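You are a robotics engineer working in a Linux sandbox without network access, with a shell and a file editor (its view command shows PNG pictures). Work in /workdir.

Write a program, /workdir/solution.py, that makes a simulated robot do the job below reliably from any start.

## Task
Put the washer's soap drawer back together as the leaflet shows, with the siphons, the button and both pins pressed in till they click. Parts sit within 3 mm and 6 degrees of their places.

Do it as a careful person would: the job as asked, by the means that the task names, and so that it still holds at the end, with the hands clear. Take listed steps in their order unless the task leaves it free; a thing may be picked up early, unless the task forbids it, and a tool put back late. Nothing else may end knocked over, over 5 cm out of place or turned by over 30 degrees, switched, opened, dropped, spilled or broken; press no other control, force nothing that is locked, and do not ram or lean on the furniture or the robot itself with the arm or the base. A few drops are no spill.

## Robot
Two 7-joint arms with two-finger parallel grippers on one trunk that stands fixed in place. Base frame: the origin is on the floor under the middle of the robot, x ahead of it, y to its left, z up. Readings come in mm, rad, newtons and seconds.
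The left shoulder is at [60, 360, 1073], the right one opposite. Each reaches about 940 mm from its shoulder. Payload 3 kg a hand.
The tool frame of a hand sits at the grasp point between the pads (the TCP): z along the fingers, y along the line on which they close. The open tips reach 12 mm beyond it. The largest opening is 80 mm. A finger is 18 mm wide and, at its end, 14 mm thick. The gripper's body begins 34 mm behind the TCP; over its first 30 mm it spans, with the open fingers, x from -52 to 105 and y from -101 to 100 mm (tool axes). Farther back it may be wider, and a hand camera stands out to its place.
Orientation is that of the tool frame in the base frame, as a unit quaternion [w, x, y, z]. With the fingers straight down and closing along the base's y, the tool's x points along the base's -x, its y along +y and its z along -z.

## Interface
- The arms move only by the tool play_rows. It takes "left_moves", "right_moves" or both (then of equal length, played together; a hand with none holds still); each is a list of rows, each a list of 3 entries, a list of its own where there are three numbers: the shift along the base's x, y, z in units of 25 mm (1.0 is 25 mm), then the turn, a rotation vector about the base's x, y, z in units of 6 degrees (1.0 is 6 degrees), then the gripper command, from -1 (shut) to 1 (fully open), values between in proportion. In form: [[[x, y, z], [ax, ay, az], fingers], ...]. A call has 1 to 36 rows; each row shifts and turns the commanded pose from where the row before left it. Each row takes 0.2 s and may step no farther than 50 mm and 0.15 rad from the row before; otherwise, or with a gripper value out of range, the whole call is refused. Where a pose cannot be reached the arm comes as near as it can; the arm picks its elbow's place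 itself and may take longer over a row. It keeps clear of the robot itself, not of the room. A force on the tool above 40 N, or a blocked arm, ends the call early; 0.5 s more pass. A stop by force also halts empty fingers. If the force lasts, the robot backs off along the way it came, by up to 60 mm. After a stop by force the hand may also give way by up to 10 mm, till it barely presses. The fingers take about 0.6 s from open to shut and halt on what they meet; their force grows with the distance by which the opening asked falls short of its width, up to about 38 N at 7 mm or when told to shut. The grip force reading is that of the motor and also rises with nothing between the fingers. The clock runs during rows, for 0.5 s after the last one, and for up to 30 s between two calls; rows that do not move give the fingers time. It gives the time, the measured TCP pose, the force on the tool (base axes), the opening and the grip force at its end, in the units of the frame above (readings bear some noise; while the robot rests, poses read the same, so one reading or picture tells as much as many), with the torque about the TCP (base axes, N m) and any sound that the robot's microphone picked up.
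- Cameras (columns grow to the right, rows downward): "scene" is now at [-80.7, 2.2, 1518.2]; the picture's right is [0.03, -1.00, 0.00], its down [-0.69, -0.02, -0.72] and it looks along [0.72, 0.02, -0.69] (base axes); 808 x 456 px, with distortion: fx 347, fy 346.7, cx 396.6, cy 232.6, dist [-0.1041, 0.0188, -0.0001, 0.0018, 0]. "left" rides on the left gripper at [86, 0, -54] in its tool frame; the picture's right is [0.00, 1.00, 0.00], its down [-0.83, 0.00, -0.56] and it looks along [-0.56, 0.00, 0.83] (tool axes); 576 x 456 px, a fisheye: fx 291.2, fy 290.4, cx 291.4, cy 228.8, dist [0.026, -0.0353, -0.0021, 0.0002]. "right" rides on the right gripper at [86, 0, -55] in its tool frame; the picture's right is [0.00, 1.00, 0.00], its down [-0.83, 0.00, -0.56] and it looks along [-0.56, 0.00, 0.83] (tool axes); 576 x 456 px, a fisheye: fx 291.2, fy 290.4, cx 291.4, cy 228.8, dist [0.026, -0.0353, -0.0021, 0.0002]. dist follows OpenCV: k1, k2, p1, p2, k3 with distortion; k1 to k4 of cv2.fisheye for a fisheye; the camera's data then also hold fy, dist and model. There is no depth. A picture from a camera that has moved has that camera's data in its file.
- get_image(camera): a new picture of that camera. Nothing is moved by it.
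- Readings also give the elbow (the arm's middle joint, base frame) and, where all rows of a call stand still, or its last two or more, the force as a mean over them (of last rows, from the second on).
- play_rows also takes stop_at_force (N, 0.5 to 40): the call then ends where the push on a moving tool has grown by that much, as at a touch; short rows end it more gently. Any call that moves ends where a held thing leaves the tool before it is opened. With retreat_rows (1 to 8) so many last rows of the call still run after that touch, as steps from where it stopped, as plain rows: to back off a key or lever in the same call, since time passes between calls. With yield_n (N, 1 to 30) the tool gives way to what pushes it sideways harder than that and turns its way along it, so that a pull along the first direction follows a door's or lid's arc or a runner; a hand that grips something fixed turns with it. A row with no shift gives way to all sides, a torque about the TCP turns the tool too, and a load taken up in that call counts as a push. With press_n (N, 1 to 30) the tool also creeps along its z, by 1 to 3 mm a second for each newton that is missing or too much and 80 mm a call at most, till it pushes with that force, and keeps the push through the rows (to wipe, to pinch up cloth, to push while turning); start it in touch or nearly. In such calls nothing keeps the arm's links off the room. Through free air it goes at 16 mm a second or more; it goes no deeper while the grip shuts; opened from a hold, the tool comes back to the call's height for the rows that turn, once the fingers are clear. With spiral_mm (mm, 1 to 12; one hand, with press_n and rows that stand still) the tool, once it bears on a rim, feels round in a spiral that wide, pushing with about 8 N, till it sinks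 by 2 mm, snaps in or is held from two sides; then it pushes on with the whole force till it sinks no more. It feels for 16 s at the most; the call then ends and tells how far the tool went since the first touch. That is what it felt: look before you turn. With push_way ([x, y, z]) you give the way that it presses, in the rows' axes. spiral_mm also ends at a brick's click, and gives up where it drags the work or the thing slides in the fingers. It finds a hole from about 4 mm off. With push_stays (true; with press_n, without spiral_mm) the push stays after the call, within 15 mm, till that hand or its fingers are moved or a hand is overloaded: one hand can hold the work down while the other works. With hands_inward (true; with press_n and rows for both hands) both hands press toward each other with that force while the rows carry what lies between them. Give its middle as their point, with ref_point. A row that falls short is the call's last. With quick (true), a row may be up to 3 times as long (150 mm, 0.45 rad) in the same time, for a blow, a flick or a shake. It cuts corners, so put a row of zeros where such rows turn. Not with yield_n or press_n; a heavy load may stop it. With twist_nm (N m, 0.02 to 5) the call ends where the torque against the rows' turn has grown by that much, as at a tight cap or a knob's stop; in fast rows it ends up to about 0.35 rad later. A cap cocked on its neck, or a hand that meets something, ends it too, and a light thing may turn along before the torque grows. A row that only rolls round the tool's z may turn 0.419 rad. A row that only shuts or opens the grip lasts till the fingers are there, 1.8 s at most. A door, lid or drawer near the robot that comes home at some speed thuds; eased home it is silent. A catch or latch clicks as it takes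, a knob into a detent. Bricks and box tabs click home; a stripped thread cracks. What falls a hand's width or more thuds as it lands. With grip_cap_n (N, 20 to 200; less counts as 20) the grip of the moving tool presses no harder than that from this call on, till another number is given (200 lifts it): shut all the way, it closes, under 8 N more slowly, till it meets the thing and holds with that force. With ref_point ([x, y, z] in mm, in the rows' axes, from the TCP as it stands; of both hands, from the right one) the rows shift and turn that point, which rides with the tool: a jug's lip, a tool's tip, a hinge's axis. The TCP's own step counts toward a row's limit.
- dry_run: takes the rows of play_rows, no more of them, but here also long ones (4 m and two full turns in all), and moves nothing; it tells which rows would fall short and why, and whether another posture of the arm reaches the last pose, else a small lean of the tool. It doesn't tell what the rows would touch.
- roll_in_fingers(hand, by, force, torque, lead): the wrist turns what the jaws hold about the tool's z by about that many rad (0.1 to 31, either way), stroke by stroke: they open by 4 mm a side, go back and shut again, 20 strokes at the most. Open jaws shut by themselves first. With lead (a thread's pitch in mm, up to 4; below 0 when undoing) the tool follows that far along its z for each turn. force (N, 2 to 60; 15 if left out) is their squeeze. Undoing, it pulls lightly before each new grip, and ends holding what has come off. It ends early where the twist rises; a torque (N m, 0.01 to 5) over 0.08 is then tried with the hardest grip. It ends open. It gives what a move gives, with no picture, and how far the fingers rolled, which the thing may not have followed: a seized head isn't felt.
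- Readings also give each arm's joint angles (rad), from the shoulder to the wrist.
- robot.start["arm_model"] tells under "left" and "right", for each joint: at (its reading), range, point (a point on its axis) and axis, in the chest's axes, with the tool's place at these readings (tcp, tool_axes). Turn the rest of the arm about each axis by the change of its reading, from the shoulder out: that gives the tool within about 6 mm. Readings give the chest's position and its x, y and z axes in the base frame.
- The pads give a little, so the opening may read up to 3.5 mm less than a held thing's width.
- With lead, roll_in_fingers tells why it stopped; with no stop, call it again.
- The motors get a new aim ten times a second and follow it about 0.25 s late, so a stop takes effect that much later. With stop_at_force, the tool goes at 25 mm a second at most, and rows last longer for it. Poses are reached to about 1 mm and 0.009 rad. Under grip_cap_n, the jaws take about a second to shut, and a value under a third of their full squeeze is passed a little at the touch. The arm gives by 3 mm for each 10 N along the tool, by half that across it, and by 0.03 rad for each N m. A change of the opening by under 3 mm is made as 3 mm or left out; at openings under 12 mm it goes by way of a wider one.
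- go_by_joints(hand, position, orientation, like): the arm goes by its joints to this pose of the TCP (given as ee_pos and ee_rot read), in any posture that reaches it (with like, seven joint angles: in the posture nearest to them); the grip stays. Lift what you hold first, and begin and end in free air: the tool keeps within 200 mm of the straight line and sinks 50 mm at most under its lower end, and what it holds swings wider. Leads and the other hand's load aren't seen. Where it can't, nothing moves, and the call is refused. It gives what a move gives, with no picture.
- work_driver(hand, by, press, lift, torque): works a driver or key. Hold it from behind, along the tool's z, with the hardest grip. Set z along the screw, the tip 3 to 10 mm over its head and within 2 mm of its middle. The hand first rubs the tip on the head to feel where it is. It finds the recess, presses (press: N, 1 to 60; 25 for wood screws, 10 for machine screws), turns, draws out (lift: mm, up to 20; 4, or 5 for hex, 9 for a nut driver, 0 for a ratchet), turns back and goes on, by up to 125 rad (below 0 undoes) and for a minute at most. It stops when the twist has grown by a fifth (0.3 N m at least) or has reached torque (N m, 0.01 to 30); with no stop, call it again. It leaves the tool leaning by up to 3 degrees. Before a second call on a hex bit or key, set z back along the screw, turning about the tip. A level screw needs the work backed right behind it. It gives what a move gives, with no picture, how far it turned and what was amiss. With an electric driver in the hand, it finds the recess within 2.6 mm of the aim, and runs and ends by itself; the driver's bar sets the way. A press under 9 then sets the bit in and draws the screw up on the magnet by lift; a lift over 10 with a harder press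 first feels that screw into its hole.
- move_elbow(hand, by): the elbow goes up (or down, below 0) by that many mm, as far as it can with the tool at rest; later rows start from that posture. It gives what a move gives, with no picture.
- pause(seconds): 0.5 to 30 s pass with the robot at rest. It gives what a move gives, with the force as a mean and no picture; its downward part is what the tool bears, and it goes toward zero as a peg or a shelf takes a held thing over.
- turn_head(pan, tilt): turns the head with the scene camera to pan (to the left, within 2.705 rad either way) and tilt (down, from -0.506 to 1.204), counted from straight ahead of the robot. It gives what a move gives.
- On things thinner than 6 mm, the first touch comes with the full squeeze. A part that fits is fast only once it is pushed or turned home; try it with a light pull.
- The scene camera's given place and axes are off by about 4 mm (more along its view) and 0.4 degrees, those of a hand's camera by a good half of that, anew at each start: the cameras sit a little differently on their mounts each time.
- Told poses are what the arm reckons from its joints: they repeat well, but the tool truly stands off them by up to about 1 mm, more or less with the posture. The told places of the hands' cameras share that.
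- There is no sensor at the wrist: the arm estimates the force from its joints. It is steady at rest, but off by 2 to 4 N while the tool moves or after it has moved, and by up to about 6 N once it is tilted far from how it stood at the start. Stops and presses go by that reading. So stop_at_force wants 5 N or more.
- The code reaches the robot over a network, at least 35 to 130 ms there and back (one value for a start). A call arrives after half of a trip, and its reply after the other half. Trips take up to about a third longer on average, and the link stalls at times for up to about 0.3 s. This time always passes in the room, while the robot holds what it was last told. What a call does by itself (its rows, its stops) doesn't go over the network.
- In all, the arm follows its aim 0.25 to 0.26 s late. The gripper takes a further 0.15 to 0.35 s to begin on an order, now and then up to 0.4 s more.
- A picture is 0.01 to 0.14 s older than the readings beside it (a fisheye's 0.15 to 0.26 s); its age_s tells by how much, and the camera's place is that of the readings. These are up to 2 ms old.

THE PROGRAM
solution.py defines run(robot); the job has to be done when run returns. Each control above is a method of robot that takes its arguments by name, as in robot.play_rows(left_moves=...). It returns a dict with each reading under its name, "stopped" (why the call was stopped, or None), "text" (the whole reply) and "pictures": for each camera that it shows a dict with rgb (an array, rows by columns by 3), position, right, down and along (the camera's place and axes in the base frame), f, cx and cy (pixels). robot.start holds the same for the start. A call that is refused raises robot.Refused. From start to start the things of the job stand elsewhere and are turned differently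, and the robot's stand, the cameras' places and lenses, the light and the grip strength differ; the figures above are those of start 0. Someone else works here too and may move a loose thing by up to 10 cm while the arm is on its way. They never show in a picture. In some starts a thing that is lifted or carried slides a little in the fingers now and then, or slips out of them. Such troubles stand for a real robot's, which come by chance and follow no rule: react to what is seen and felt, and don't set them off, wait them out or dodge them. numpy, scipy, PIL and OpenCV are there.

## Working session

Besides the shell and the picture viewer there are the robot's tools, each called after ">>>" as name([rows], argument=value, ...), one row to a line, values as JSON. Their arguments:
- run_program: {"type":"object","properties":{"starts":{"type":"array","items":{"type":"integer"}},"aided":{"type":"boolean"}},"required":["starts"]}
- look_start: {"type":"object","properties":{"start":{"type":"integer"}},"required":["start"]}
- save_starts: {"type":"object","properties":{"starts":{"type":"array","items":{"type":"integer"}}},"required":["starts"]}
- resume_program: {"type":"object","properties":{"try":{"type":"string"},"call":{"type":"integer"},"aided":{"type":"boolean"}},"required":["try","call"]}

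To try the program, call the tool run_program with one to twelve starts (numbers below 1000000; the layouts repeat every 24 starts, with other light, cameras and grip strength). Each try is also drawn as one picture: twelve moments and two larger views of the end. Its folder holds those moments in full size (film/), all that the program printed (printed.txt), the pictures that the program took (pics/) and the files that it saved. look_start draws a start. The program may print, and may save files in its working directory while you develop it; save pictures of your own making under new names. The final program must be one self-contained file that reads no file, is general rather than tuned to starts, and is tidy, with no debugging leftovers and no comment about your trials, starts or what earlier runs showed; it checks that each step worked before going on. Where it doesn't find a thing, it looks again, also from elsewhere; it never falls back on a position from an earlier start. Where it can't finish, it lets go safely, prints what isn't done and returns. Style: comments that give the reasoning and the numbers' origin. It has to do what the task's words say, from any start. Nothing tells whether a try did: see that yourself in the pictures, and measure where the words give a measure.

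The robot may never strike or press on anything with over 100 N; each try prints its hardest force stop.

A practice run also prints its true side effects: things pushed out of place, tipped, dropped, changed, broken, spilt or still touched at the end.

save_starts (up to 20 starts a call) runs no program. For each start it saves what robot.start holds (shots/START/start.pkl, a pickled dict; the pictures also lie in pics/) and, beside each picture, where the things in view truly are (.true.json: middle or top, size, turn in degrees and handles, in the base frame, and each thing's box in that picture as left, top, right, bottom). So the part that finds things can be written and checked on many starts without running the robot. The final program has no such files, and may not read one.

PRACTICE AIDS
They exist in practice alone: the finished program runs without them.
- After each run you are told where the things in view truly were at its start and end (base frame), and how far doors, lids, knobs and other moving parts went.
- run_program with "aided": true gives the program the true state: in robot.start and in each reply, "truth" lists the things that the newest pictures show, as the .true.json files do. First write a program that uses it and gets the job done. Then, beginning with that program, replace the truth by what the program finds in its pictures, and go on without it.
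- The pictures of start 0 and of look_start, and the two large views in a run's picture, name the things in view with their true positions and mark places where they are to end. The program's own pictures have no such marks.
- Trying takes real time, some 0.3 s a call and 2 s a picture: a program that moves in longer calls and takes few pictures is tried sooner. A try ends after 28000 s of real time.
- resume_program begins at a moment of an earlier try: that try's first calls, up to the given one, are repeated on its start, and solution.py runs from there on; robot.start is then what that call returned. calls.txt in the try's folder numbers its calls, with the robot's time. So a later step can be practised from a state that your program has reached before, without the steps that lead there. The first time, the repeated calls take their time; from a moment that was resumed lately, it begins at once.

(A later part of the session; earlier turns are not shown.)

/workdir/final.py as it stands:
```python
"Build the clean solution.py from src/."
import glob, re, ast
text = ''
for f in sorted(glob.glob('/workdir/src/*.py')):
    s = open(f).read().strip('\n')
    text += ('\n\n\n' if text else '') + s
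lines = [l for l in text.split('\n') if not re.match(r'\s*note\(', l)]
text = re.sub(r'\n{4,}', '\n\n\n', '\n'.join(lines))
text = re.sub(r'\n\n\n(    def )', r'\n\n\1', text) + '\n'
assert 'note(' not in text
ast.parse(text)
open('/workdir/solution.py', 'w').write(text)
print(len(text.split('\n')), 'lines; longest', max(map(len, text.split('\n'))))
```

```bash
cd /workdir; cat src/c_view.py
```

```text
# ------------------------------------------------------------------ pictures

BENCH = 740.                            # height of the bench top
BENCH_CHROMA = np.array([.14, -.18])    # its log R/G and log B/G where white things have about 0


def ramp(v, zero, one):
    return np.clip((v - zero) / (one - zero), 0, 1)


class View:
    """A fisheye picture taken from the pose tool @ mount. white is the camera's colour of a
    neutral thing (log R/G, log B/G) and its usual log brightness of the bench."""

    def __init__(self, picture, tool, mount, opening, white):
        self.picture, self.tool, self.opening, self.white = picture, tool, opening, white
        self.pose = tool @ mount
        rgb = np.asarray(picture['rgb'], np.float32)
        self.rgb = cv2.GaussianBlur(rgb, (0, 0), .6)
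        self.linear = cv2.GaussianBlur((rgb / 255) ** 2.2, (0, 0), .6)   # edges are unbiased in linear light
        self.size = np.array(rgb.shape[1::-1])
        self.maps = {}

    @property
    def eye(self):
        return self.pose[:3, 3]

    def project(self, points, pose=None):
        pose = self.pose if pose is None else pose
        c = (points - pose[:3, 3]) @ pose[:3, :3]
        p = self.picture
        r = np.hypot(c[..., 0], c[..., 1])
        t = np.minimum(np.arctan2(r, c[..., 2]), 1.45)
        s = t * np.polyval([*p['dist'][3::-1], 1], t * t) / np.maximum(r, 1e-9)
        return np.stack([p['cx'] + p['f'] * s * c[..., 0], p['cy'] + p['fy'] * s * c[..., 1]], -1)

    def rays(self, pixels):
        """The inverse of project, as unit vectors."""
        p, t = self.picture, np.linspace(0, 1.45, 200)
        flat = (pixels - [p['cx'], p['cy']]) / [p['f'], p['fy']]
        t = np.interp(np.linalg.norm(flat, axis=1), t * np.polyval([*p['dist'][3::-1], 1], t * t), t)
        return np.c_[unit(flat) * np.sin(t)[:, None], np.cos(t)] @ self.pose[:3, :3].T

    def inside(self, pixels, border=6):
        """True for pixels in the frame and in the lens's lit circle, whose radius is 1.02 f."""
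        p = self.picture
        lit = np.hypot(pixels[..., 0] - p['cx'], pixels[..., 1] - p['cy']) < 1.02 * p['f'] - border
        return lit & ((pixels > border) & (pixels < self.size - border)).all(-1)

    def sees(self, points, others=(), grow=1.):
        """True for points in the picture that neither the hand nor the others (boxes, pose) hide."""
        ok = self.inside(self.project(points))
        for boxes, pose in [(hand_boxes(self.opening)[:8], self.tool), *others]:
            ok[ok] = ~hidden(self.eye, points[ok], pose, boxes, grow)
        return ok

    def sample(self, image, pixels):
        u = pixels.astype(np.float32)
        return cv2.remap(image, u[..., 0], u[..., 1], cv2.INTER_LINEAR, borderMode=cv2.BORDER_REPLICATE)

    def tones(self):
        """Log brightness over the bench's, and the chroma log R/G and log B/G."""
        if 'tones' not in self.maps:
            log = np.log(self.rgb + 4)
            a, b = log[..., 0] - log[..., 1] - self.white[0], log[..., 2] - log[..., 1] - self.white[1]
            light = log.mean(-1)
            bench = np.hypot(a - BENCH_CHROMA[0], b - BENCH_CHROMA[1]) < .06
            level = np.median(light[bench]) if bench.mean() > .05 else self.white[2]
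            self.maps['tones'] = light - level, a, b
        return self.maps['tones']

    def colour(self, name):
        """How much each pixel looks like this colour, 0 to 1. The limits lie between the tones
        measured on the parts, in sun and shade, and those of the bench, whose a - b is 0.32."""
        if name not in self.maps:
            light, a, b = self.tones()
            neutral = ramp(a - b, .24, .14) * ramp(np.hypot(a, b), .25, .17)
            self.maps[name] = {
                'bright': lambda: ramp(light, -1.5, 1.2),
                'dark': lambda: ramp(light, .3, -2.),
                'white': lambda: neutral * ramp(light, -.6, -.15),
                'grey': lambda: ramp(a - b, .28, .16) * ramp(np.hypot(a, b), .3, .2) * (1 - .3 * ramp(light, .2, .45)),
                'black': lambda: ramp(a - b, .33, .18) * ramp(np.hypot(a, b), .3, .2) * ramp(light, .05, -.35),
                'wood': lambda: ramp(a - b + .3 * light, .36, .46) * ramp(-b - 2.3 * a, .2, .1) * ramp(b, -.15, -.2),
                'yellow': lambda: ramp(-b - 2.3 * a, .08, .3) * ramp(b, -.25, -.4) * ramp(a, -.06, 0),
                'pink': lambda: ramp(a + b, .06, .22) * ramp(b - .1 * a, -.08, -.02) * ramp(a, .03, .12),
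                'red': lambda: ramp(a, .28, .5) * ramp(b - .1 * a, -.01, -.06) * ramp(b, -.35, -.25),
                'teal': lambda: ramp(a, -.06, -.22) * ramp(np.abs(b) + .2 * a, .08, .03),
                'blue': lambda: ramp(b - a, .05, .25) * ramp(b + .3 * a, 0, .06) * ramp(a, .05, -.02),
                'green': lambda: ramp(a, .02, -.12) * ramp(b, -.14, -.26),
            }[name]().astype(np.float32)
        return self.maps[name]


def first_hit(eye, rays, T, boxes, grow=0.):
    """How many times its length each ray goes from the eye till it meets the boxes at the pose T."""
    start = (eye - T[:3, 3]) @ T[:3, :3]
    way = rays @ T[:3, :3]
    way[np.abs(way) < 1e-9] = 1e-9
    lo, hi = ((boxes[:, :, k] + g - start) / way[:, None] for k, g in ((0, -grow), (1, grow)))
    near, far = np.minimum(lo, hi).max(-1), np.maximum(lo, hi).min(-1)
    return np.where((near < far) & (far > 0), near, np.inf).min(1, initial=np.inf)


def hidden(eye, points, T, boxes, grow=0.):
    return first_hit(eye, points - eye, T, boxes, grow) < 1


def cross(a, b):
    return a[..., [1, 2, 0]] * b[..., [2, 0, 1]] - a[..., [2, 0, 1]] * b[..., [1, 2, 0]]


def along_line(line, step):
    """Points at even steps along a polyline, each with its direction. The 0.6 mm on either
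    side of a sharp corner are left out, since blur rounds the corner."""
    sides = line[1:] - line[:-1]
    lengths = np.linalg.norm(sides, axis=1)
    ways, ends = unit(sides), np.cumsum(lengths)
    s = np.arange(step / 2, ends[-1], step)
    i = np.searchsorted(ends, s)
    left, gone = ends[i] - s, s - ends[i] + lengths[i]
    sharp = dot(ways, np.roll(ways, 1, 0)) < .5
    keep = ~(sharp[i] & (gone < .6) | np.roll(sharp, -1)[i] & (left < .6))
    return (line[i] + gone[:, None] * ways[i])[keep], ways[i][keep]


def silhouette(shape, eye, step):
    """Points on the shape's outline as seen from the eye, all in the shape's frame, and for
    each the direction that leads out of the outline."""
    loops, walls, points, outward = [], [], [], []
    for piece in shape.pieces:
        rays = unit(piece - eye)
        ahead = unit(rays.mean(0))
        u = unit(cross(ahead, np.eye(3)[np.argmin(np.abs(ahead))]))
        flat = rays @ np.array([u, cross(ahead, u)]).T / np.maximum(rays @ ahead, .02)[:, None]
        order = cv2.convexHull(flat.astype(np.float32), returnPoints=False)[:, 0]
        order = np.append(order, order[0])
        loops.append(piece[order])
        walls.append(unit(cross(rays[order[1:]], rays[order[:-1]])))
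    for i, loop in enumerate(loops):
        p, way = along_line(loop, step)
        out = unit(cross(way, p - eye))
        free = np.ones(len(p), bool)
        for wall in walls[:i] + walls[i + 1:]:
            free &= ((p + .8 * out - eye) @ wall.T).max(1) > 0
        points.append(p[free])
        outward.append(out[free])
    return np.vstack(points), np.vstack(outward)


def rim_points(shape, rim, eye, step):
    """The like of silhouette for one of the shape's rims."""
    p, way = along_line(rim, min(step, np.linalg.norm(np.ptp(rim, axis=0)) / 5))
    free = ~hidden(eye, p + .3 * unit(eye - p) + .1 * Z, np.eye(4), shape.boxes, -.2)
    return p[free], unit(cross(p - eye, way))[free]


def visible_edges(view, shape, T, others):
    """The edge points of a shape at T that can be seen: the points (own frame), their pixels,
    their outward normals in the picture and the pixels per mm along those."""
    eye = (view.eye - T[:3, 3]) @ T[:3, :3]
    step = np.clip(np.linalg.norm(eye - shape.middle) / 90, 1, 3) * max(1, shape.radius / 80)
    edges = [rim_points(shape, rim, eye, step) for rim in shape.rims]
    if shape.pieces and shape.kind != 'body':   # the body's foot is blurred by its shadow
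        edges.append(silhouette(shape, eye, step))
    points, outward = (np.vstack(e) for e in zip(*edges))
    if shape.kind != 'pads':
        ok = view.sees(apply(T, points), others, 1.2)
        if shape.kind == 'body':   # where an outer wall shows, its foot would be taken for its top
            ok &= ~((np.abs(points) > BODY - .01) & (eye * np.sign(points) > BODY))[:, :2].any(1)
        points, outward = points[ok], outward[ok]
    pixels = view.project(apply(T, points))
    way = view.project(apply(T, points + .2 * unit(cross(outward, points - eye)))) - pixels
    normals = unit(way[:, ::-1] * [1, -1])
    scale = dot(view.project(apply(T, points + .2 * outward)) - pixels, normals) / .2
    return points, pixels, normals * np.sign(scale)[:, None], np.abs(scale)


def find_edges(view, colour, pixels, normals, reach, plain=False):
    """For each pixel the signed distance along its normal to the best step within reach that
    has the colour on its inner side, and how clear that step is (0 for none). With plain, the
    outer side may be another shade of that colour."""
    s = np.arange(-np.ceil(reach) - 3, np.ceil(reach) + 3.1, .5)
    across = normals[:, ::-1] * [1, -1]
    lines = [pixels[:, None] + s[:, None] * normals[:, None] + t * across[:, None] for t in (-1, 0, 1)]
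    profile = lambda image: sum(view.sample(image, u) for u in lines) / 3
    at = lambda a, k: a[:, 6 + k:len(s) - 6 + k]
    rgb, linear, like = profile(view.rgb), profile(view.linear), profile(view.colour(colour))
    if colour == 'grey':   # in the light thrown back by wood it has the bench's hue, but is far darker
        like = np.maximum(like, ramp(profile(view.colour('dark')), .4, .55))
    step = np.linalg.norm(at(rgb, 1) - at(rgb, -1), axis=-1)
    slope = [np.linalg.norm(at(linear, k + 1) - at(linear, k - 1), axis=-1) for k in (-1, 0, 1)]
    contrast = np.maximum(at(like, -3), at(like, -5)) - (at(like, 3) + at(like, 5)) / 2
    if colour in ('white', 'black', 'dark'):   # these also stand out by brightness alone
        shade = profile(view.colour('bright' if colour == 'white' else 'dark'))
        contrast = np.maximum(contrast, 8 * (at(shade, -2) - at(shade, 2)) * ramp(at(like, -3), .1, .4))
    if plain:
        contrast = np.maximum(contrast, .4 * ramp(at(like, -4), .2, .6) * ramp(step, 5, 15))
    clear = (slope[1] >= slope[0]) * (slope[1] > slope[2]) * ramp(contrast, .1, .5) * ramp(step, 2, 9)
    best = np.argmax(clear * np.minimum(step, 40) ** .5 * np.exp(-(s[6:-6] / reach) ** 2), 1)
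    lo, mid, hi, clear = (g[np.arange(len(best)), best] for g in (*slope, clear))
    return s[6:-6][best] + np.clip(.25 * (hi - lo) / np.maximum(2 * mid - lo - hi, 1e-9), -.25, .25), clear


# share: the part of the visible edge found where it should be; rough: the same within about a mm;
# count: the edge points visible; mount: the correction to the camera's pose.
Fit = namedtuple('Fit', 'pose share rough count mount')
FIXED = (0,) * 6
ON_BENCH = (30, 30, .7, 0, 0, 30)


def fit(views, shape, T, others=(), free=ON_BENCH, frame=None, reach=6., mount_free=FIXED, plain=False, riders=()):
    """Move a shape till its edges lie on those in the views. free is how far each of the six
    ways of nudge may be off (0 holds it), in the frame given, by default the base's axes at
    the shape's middle. mount_free does the same for the camera. reach is how far off the
    edges may be at first. riders (shape, pose in the shape's frame) move along and lend their
    edges; these count less toward the end, since a rider has a mm of play."""
    frame = shift(*apply(T, shape.middle)) if frame is None else frame
    local, members = inverse(frame) @ T, [(shape, np.eye(4)), *riders]
    prior = np.r_[free, mount_free, .2].astype(float)   # last: blur may grow a shape by 0.2 px
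    used = np.flatnonzero(prior)
    x, shares = np.zeros(13), []
    place = lambda v: frame @ nudge(v[:6]) @ local
    for mm in [reach * .6 ** k for k in range(8) if reach * .6 ** k > 1.] + [1., .7, .5]:
        terms = []
        here, moved = place(x), {k: x + .05 * np.eye(13)[k] for k in used[:-1]}
        moved = {k: (place(v), nudge(v[6:12])) for k, v in moved.items()}
        for view, (i, (member, on)) in itertools.product(views, enumerate(members)):
            hiders = [*others, *((s.boxes, here @ p) for s, p in members[:i] + members[i + 1:])]
            view.pose, rest = view.pose @ nudge(x[6:12]), view.pose
            points, pixels, normals, scale = visible_edges(view, member, here @ on, hiders)
            view.pose = rest
            if len(points) < 4:
                continue
            px = np.clip(max(mm, 1.5 * bool(i)) * np.median(scale), 1.5, 25)
            miss, clear = find_edges(view, member.colour, pixels, normals, 1.3 * px, plain)
            J = np.ones((len(points), 13))
            for k, (there, mount) in moved.items():
                J[:, k] = dot(view.project(apply(there @ on, points), rest @ mount) - pixels, normals) / .05
            terms.append((J[:, used], miss - x[12], clear, np.full(len(miss), .4 * px)))
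        if not terms:
            return Fit(T, 0., 0., 0, np.eye(4))
        J, miss, clear, spread = (np.concatenate(a) for a in zip(*terms))
        move = np.zeros(len(used))
        for _ in range(4):   # Cauchy weights; neighbouring points err alike, hence the 0.3
            w = .3 * clear / (1 + ((miss - J @ move) / spread) ** 2) / spread ** 2
            move = np.linalg.solve(J.T @ (J * w[:, None]) + np.diag(prior[used] ** -2),
                                   J.T @ (w * miss) - x[used] / prior[used] ** 2)
        x[used] += move
        shares.append(np.mean((clear > .2) & (np.abs(miss - J @ move) < 2 * spread)))
    return Fit(place(x), shares[-1], max(shares[-3:]), len(miss), nudge(x[6:12]))


def contrast(views, shape, T, others, shifts=np.zeros((1, 3)), margin=0.):
    """How much more of the shape's colour lies just inside its outline than outside (up to 1),
    for each small shift of T. A mostly hidden outline counts for less."""
    total, seen, most = np.zeros(len(shifts)), 0, 1
    for view in views:
        eye = (view.eye - T[:3, 3]) @ T[:3, :3]
        points, outward = (silhouette(shape, eye, shape.radius / 9) if shape.pieces else
                           rim_points(shape, shape.rims[0], eye, shape.radius / 15))
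        blur = np.linalg.norm(eye - shape.middle) / 200   # 1.5 px
        ok = view.sees(apply(T, points + blur * outward), others)
        most = max(most, len(ok))
        if ok.any():
            inner, outer = (view.project(apply(T, (points + d * outward)[ok]))
                            for d in (-np.clip(margin, blur, 3), max(margin, 1.3 * blur)))
            moves = view.project(apply(T, points[ok]) + shifts[:, None]) - view.project(apply(T, points[ok]))
            inner, outer = (view.sample(view.colour(shape.colour), pixels + moves) for pixels in (inner, outer))
            total += (inner - outer).sum(1)
            seen += ok.sum()
    return total / max(seen, .6 * most * len(views), 1)


Found = namedtuple('Found', 'score pose')


def printed(views, T):
    """From 0 to 1 for print on a sheet at T. The leaflet shows a step at a fifth of its points,
    the wall behind the bench, whose edge can pass for its foot, at a twentieth."""
    points = apply(T, list(itertools.product([0], range(-190, 191, 8), range(15, 200, 8))))
    steps = [False]
    for view in views:
        seen = points[view.sees(points)]
        if len(seen):
            here, beside = view.sample(view.tones()[0],
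                                       view.project(np.array([seen, seen + 5 * (T[:3, 1] + T[:3, 2])])))
            steps += list(np.abs(here - beside) > .2)
    return ramp(np.mean(steps), .03, .15)


def rated(views, shape, result, others):
    """A fit's pose with a score from 0 to 1 for its edges and its colour together."""
    score = np.sqrt(result.share * max(0, contrast(views, shape, result.pose, others)[0]))
    return Found(score * (printed(views, result.pose) if shape is SHAPES['leaflet'] else 1), result.pose)


def colour_peaks(views, shape, others, near, radius):
    """The places within radius of near where the views agree most on the shape's colour."""
    cell = np.clip(shape.radius / 8, 3, 8)
    axis = np.arange(-radius, radius + 1, cell)
    grid = np.stack(np.broadcast_arrays(near[0] + axis[:, None], near[1] + axis,
                                        BENCH + apply(shape.rests[0], shape.middle)[2]), -1)
    total, seen = np.zeros(grid.shape[:2]), np.zeros(grid.shape[:2])
    for view in views:
        free = np.ones(view.size[::-1], np.float32)
        for boxes, pose in [(hand_boxes(view.opening)[:8], view.tool), *others]:
            for box in boxes:
                c = apply(pose, corners(box + [-2, 2]))
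                pixels = view.project((c[:, None] + c).reshape(-1, 3) / 2)   # the fisheye bends the edges
                if view.inside(pixels, -60).any():
                    cv2.fillConvexPoly(free, cv2.convexHull(pixels.astype(np.int32)), 0)
        pixels = view.project(grid)
        weight = view.inside(pixels) * view.sample(free, pixels)
        total += weight * view.sample(view.colour(shape.colour), pixels)
        seen += weight
    spread = min(shape.radius / 3, 35) / cell
    level = total / (seen + .3)
    level = (cv2.GaussianBlur(level, (0, 0), spread)
             - .9 * (shape.kind == 'peg') * cv2.GaussianBlur(level, (0, 0), 3 * spread))   # a peg lies apart
    peaks = (level >= cv2.dilate(level, np.ones((int(3 * spread) | 1,) * 2))) & (level > max(.02, .2 * level.max()))
    if shape.kind != 'stand':   # what has to be picked up lies within the arms' 940 mm
        peaks &= np.hypot(grid[..., 0] - 60, np.abs(grid[..., 1]) - 360) < 930
    return grid[peaks][np.argsort(-level[peaks])[:6]]


def best_views(views, point, others, count=3):
    """The nearest few of the views that show this point or its surroundings."""
    around = point + circle(0, 0, 0, 25, 6)
    worth = [v.sees(around, others).mean() / np.linalg.norm(v.eye - point) ** 2 for v in views]
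    return [views[i] for i in np.argsort(worth)[::-1][:count] if worth[i] > 0]


def search(views, shape, others, near, radius, riders=()):
    """Look for a shape that lies on the bench in its usual way."""
    margin = np.clip(shape.radius / 12, 2, 12)
    steps = np.arange(-8, 9) * margin * .8
    shifts = np.array(list(itertools.product(steps, steps, [0])))
    yaws = np.arange(0, shape.repeat, np.clip(900 / shape.radius, 4, 15))

    def centred(best, T, close):
        scores = contrast(best, shape, T, close, shifts, margin)
        return scores.max(), shift(*shifts[scores.argmax()]) @ T

    guesses = []
    for place in colour_peaks(views, shape, others, near, radius):
        close = [o for o in others if np.linalg.norm(o[1][:3, 3] - place) < shape.radius + 330]
        best, kept = best_views(views, place, close), []
        for score, T in sorted((centred(best, shift(*place[:2], BENCH) @ turn(Z, yaw) @ rest, close)
                                for rest in shape.rests for yaw in yaws), key=lambda g: -g[0]):
            if len(kept) < 2 and all(25 < np.linalg.norm(offset(inverse(t) @ T)[3:]) < 155 for t in kept):
                kept.append(T)
                guesses.append((score, T, close))
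    found = Found(0., None)
    for score, T, close in sorted(guesses, key=lambda g: -g[0])[:6]:
        if score <= .6 * found.score:
            break
        best = best_views(views, apply(T, shape.middle), close)
        for _ in range(1 + (shape.repeat == 360)):   # end for end, the outline may be much the same
            result = fit(best, shape, T, close, reach=1.5 * margin, riders=riders)
            T = centred(best, result.pose, close)[1]
            if apart(T, result.pose) > margin:
                result = max(result, fit(best, shape, T, close, reach=margin, riders=riders), key=lambda f: f.share)
            found = max(found, rated(best, shape, result, close), key=lambda f: f.score)
            T = about(apply(result.pose, shape.middle), turn(Z, 180)) @ result.pose
    return found
```

```bash
cd /workdir; cat src/c_wiew_seek.py
```

```text
# ------------------------------------------------- a part that lies anyhow

@functools.lru_cache(None)
def surface(shape, count):
    """Points spread evenly over a shape, their outward normals and the area that each stands for."""
    hulls = [ConvexHull(piece) for piece in shape.solid]
    triangles = np.vstack([hull.points[hull.simplices] for hull in hulls])
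    total = np.cumsum(areas(triangles))
    i = np.searchsorted(total, (np.arange(count) + .5) * total[-1] / count)
    points = np.einsum('ij,ijk->ik', np.random.default_rng(0).dirichlet((1, 1, 1), count), triangles[i])
    normals = np.vstack([hull.equations[:, :3] for hull in hulls])[i]
    free = np.all([((points + .1 * normals) @ h.equations[:, :3].T + h.equations[:, 3]).max(1) > 0 for h in hulls], 0)
    return points[free], normals[free], total[-1] / count


def areas(triangles):
    return np.linalg.norm(cross(triangles[:, 1] - triangles[:, 0], triangles[:, 2] - triangles[:, 0]), axis=1) / 2


def witness(view, colour, others, alike):
    """A function that tells what the view says of points: 1 if it shows the colour there, -1 if
    not, 0 if they are hidden or in front of one of the things alike, which have that colour too."""
    pixels = np.stack(np.meshgrid(*(np.arange(0, n, 2) for n in view.size)), -1)
    rays = view.rays(pixels.reshape(-1, 2))
    reach = lambda things, grow: np.min([np.full(len(rays), np.inf)] + [
        first_hit(view.eye, rays, T, boxes, grow) for boxes, T in things], 0).reshape(pixels.shape[:2])
    depth = reach([(hand_boxes(view.opening)[:8], view.tool), *others], 0)
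    says = (2 * view.colour(colour)[::2, ::2] - 1) * view.inside(pixels) * (reach(alike, 2) >= depth)

    def ask(points):
        cells = np.clip(view.project(points) / 2 + .5, 0, np.subtract(says.shape[::-1], 1)).astype(int)
        at = cells[..., 1], cells[..., 0]
        return says[at] * (np.linalg.norm(points - view.eye, axis=-1) < depth[at])
    return ask


def likely_poses(views, shape, others, alike, near, radius):
    """Yields poses of any tilt in which the shape covers most of its colour and least of anything
    else. Round each lump of space that shows the colour from all sides, random poses climb uphill."""
    rng, ground = np.random.default_rng(0), Terrain(others, 2)
    witnesses = [witness(view, shape.colour, others, alike) for view in views]
    points, normals, _ = surface(shape, 400)
    points = points - shape.middle

    def worth(turns, places):
        R = turns.as_matrix().transpose(0, 2, 1)
        p, n = points @ R + places[:, None], normals @ R
        total = -len(views) * ramp(ground.above(p), -2, -8)
        for view, ask in zip(views, witnesses):   # a point counts by its area in the picture
            back = (view.eye - p) / 250
            total = total + ask(p) * np.maximum(0, dot(n, back)) / dot(back, back) ** 1.5
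        return total.sum(1)

    cell = np.arange(-radius, radius, 4)
    grid = np.stack(np.meshgrid(near[0] + cell, near[1] + cell, BENCH + np.arange(2, 110, 4)), -1)
    votes = np.array([ask(grid) for ask in witnesses])
    lumps = np.maximum(0, votes.sum(0) + 2 * np.minimum(0, votes.min(0)) - 1) * (ground.above(grid) > 0)
    blurred = lambda size: ndimage.gaussian_filter(lumps, size * min(shape.radius, 40) / 4)
    peaks = blurred(.3) - blurred(.9)
    # Most steps keep the same face up; now and then one tries another.
    quarters = Rotation.concatenate([Rotation.identity(100), Rotation.create_group('O')])
    for _ in range(3):
        gaps = np.linalg.norm(grid - grid.reshape(-1, 3)[peaks.argmax()], axis=-1)
        weight = (lumps * (gaps < shape.radius)).ravel()
        if peaks.max() <= 0 or not weight.any():
            return
        turns = Rotation.random(1500, random_state=rng)
        places = (rng.choice(grid.reshape(-1, 3), 1500, p=weight / weight.sum())
                  + rng.normal(0, shape.radius / 8, (1500, 3)))
        scores = worth(turns, places)
        for size in np.geomspace(1, .08, 24):
            kept = np.repeat(np.argsort(-scores)[:int(15 + 85 * size)], 10)   # each stays, and tries nine steps
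            steps = rng.normal(0, size, (len(kept), 6)) * (rng.random((len(kept), 6)) < .5)
            hops = rng.integers(0, len(quarters), len(kept))
            steps[::10], hops[::10] = 0, 0
            turns = turns[kept] * Rotation.from_rotvec(.4 * steps[:, 3:]) * quarters[hops]
            places = places[kept] + min(shape.radius / 4, 10) * steps[:, :3]
            scores = worth(turns, places)
            best = scores.reshape(-1, 10).argmax(1) + np.arange(0, len(kept), 10)
            turns, places, scores = turns[best], places[best], scores[best]
        poses = []
        for i in np.argsort(-scores):
            T = nudge(np.r_[places[i], np.degrees(turns[i].as_rotvec())]) @ shift(*-shape.middle)
            if scores[i] > .8 * scores.max() and all(mismatch(shape, T, other) > 4 for other in poses):
                poses.append(T)
        yield poses[:4]
        peaks[gaps < 1.5 * shape.radius] = 0


def mismatch(shape, A, B):
    """How far the shape at A sticks out of itself at B; 0 for poses that look the same."""
    return np.linalg.norm(apply(A, shape.points)[:, None] - apply(B, shape.points), axis=-1).min(1).max()


def flat_on_bench(shape, T):
    """The pose with a face of the shape's hull on the bench if T lies within 5 degrees and 3 mm of it."""
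    hull = ConvexHull(shape.points)
    normals = hull.equations[:, :3] @ T[:3, :3].T
    size = areas(hull.points[hull.simplices]) * (angle(normals, -Z) < 5)
    flat = about(apply(T, shape.middle), turn(swing(normals[size.argmax()], -Z), 1.)) @ T
    if size.max() > 5 and apart(flat, shape.grounded(flat, BENCH)) < 3:
        return shape.grounded(flat, BENCH)


def mouth(cup):
    """The inner edge of a cup's rim."""
    return Shape('mouth', cup.colour, cup.walls, [], [window(-28, 28, -22, 22, 44)])


def mouth_shows(views, cup, T, others):
    """A cup's outline is the same either way up. Above 0 if its mouth shows at T."""
    total = 0
    for view in views:
        points, pixels, normals, _ = visible_edges(view, mouth(cup), T, others)
        if len(points):
            total += np.sum((find_edges(view, cup.colour, pixels, normals, 1.5, True)[1] > .1) - .35)
    return total


def sunk_at(views, shape, T, others):
    """The fit of a part that may sit in a bay or slot at T, or None. It goes by edges alone, for
    the part may stand against its own colour, and of a peg only the head shows. Over half of the
    outline is found if it is there, a quarter at most if not."""
    peg = shape.kind == 'peg'
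    if peg:
        shape = copy.copy(shape)
        shape.pieces = shape.pieces[1:]
    result = fit(views, shape, T, others, (2, 3, 3 if peg else .5, .1, .5, 2), T, reach=3, plain=True)
    if result.count <= 15:   # the bay's walls may hide all of a cup's outline
        return sunk_at(views, mouth(shape), T, others) if shape.kind == 'cup' else None
    return result if result.rough > .4 else None


def handle_shows(views, front, T, others):
    """The front's outline, too, is much the same either way round. Above 0 if its grey handle shows at T."""
    handle = Shape('handle', 'bright', [front.boxes[2].ravel()])
    return -contrast(views, handle, T, [*others, (front.boxes[:1], T)])[0]


def seek(views, shape, others, alike, near, radius):
    """Look for a part that may lie on anything, at any tilt."""
    def settled(T, reach=3):
        result = fit(views, shape, T, others, (5, 5, 5, 8, 8, 8), reach=reach)
        flat = flat_on_bench(shape, result.pose)
        if flat is not None:
            result = fit(views, shape, flat, others, reach=2)
        found = rated(views, shape, result, others)
        through_bench = apply(found.pose, np.vstack(shape.solid))[:, 2].min() < BENCH - 5
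        return found._replace(score=found.score / (1 + through_bench))

    found = Found(0., None) if shape.kind == 'plate' else search(views, shape, others, near, radius)
    for poses in likely_poses(views, shape, others, alike, near, radius):
        found = max([found, *map(settled, poses)], key=lambda f: f.score)
        if found.score > .6:
            break
    if not found.score:
        return found
    if shape.kind == 'cup':   # its three sizes are much alike, so try it on its other faces
        quarters = [turn(X, 90), turn(Y, 90), turn(Z, 90), turn(Y, 90) @ turn(X, 90), turn(Z, 90) @ turn(X, 90)]
        found = max([found, *(settled(found.pose @ about(shape.middle, R), 6) for R in quarters)],
                    key=lambda f: f.score)
        ends = found.pose, found.pose @ about(shape.middle, turn(X, 180))
        return found._replace(pose=max(ends, key=lambda T: mouth_shows(views, shape, T, others)))
    if shape.kind == 'front':
        twins = [settled(found.pose @ about(shape.boxes[0].mean(1), turn(axis, 180))) for axis in (X, Y, Z)]
        return max([found, *twins], key=lambda f: f.score + 2 * handle_shows(views, shape, f.pose, others))
    if shape.kind == 'peg':   # of its equal poses, the one with x down, as in rests
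        return found._replace(pose=found.pose @ turn(Z, heading(-found.pose[2])))
    return found


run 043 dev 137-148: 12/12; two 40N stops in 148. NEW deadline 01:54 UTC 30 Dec
```

```bash
cd /workdir; python final.py; awk 'length>120' solution.py | wc -l; grep -n -i -E "note\(|pickle|open\(|truth|trial|start [0-9]|debug|TODO" solution.py; python -m pyflakes solution.py 2>&1 | head; python -c "import solution; print('imports')"; cp solution.py tmp/solution_044.py
```

```text
2029 lines; longest 120
0
1476:                trial, moves = copy.copy(self), []
1478:                    moves.append(trial.move_aside(name, apply(poses[i], skin([[(-125, 150), (-80, 80), (0, 1)]], 15))))
1479:                    trial.at = {**trial.at, name: moves[-1].goal} if moves[-1] else trial.at
python3.13: No module named pyflakes
imports
```

```bash
cd /workdir; python - <<'E'
import re
f='src/f_plan.py'; s=open(f).read(); s=re.sub(r'\btrial\b','plan',s); open(f,'w').write(s)
E
python final.py; grep -n "\bplan\b" solution.py; cp solution.py tmp/solution_044.py; rm -rf tmp/src_044; cp -r src tmp/src_044; python -c "import solution; print('imports')"
```

```text
2029 lines; longest 120
1476:                plan, moves = copy.copy(self), []
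1478:                    moves.append(plan.move_aside(name, apply(poses[i], skin([[(-125, 150), (-80, 80), (0, 1)]], 15))))
1479:                    plan.at = {**plan.at, name: moves[-1].goal} if moves[-1] else plan.at
imports
```

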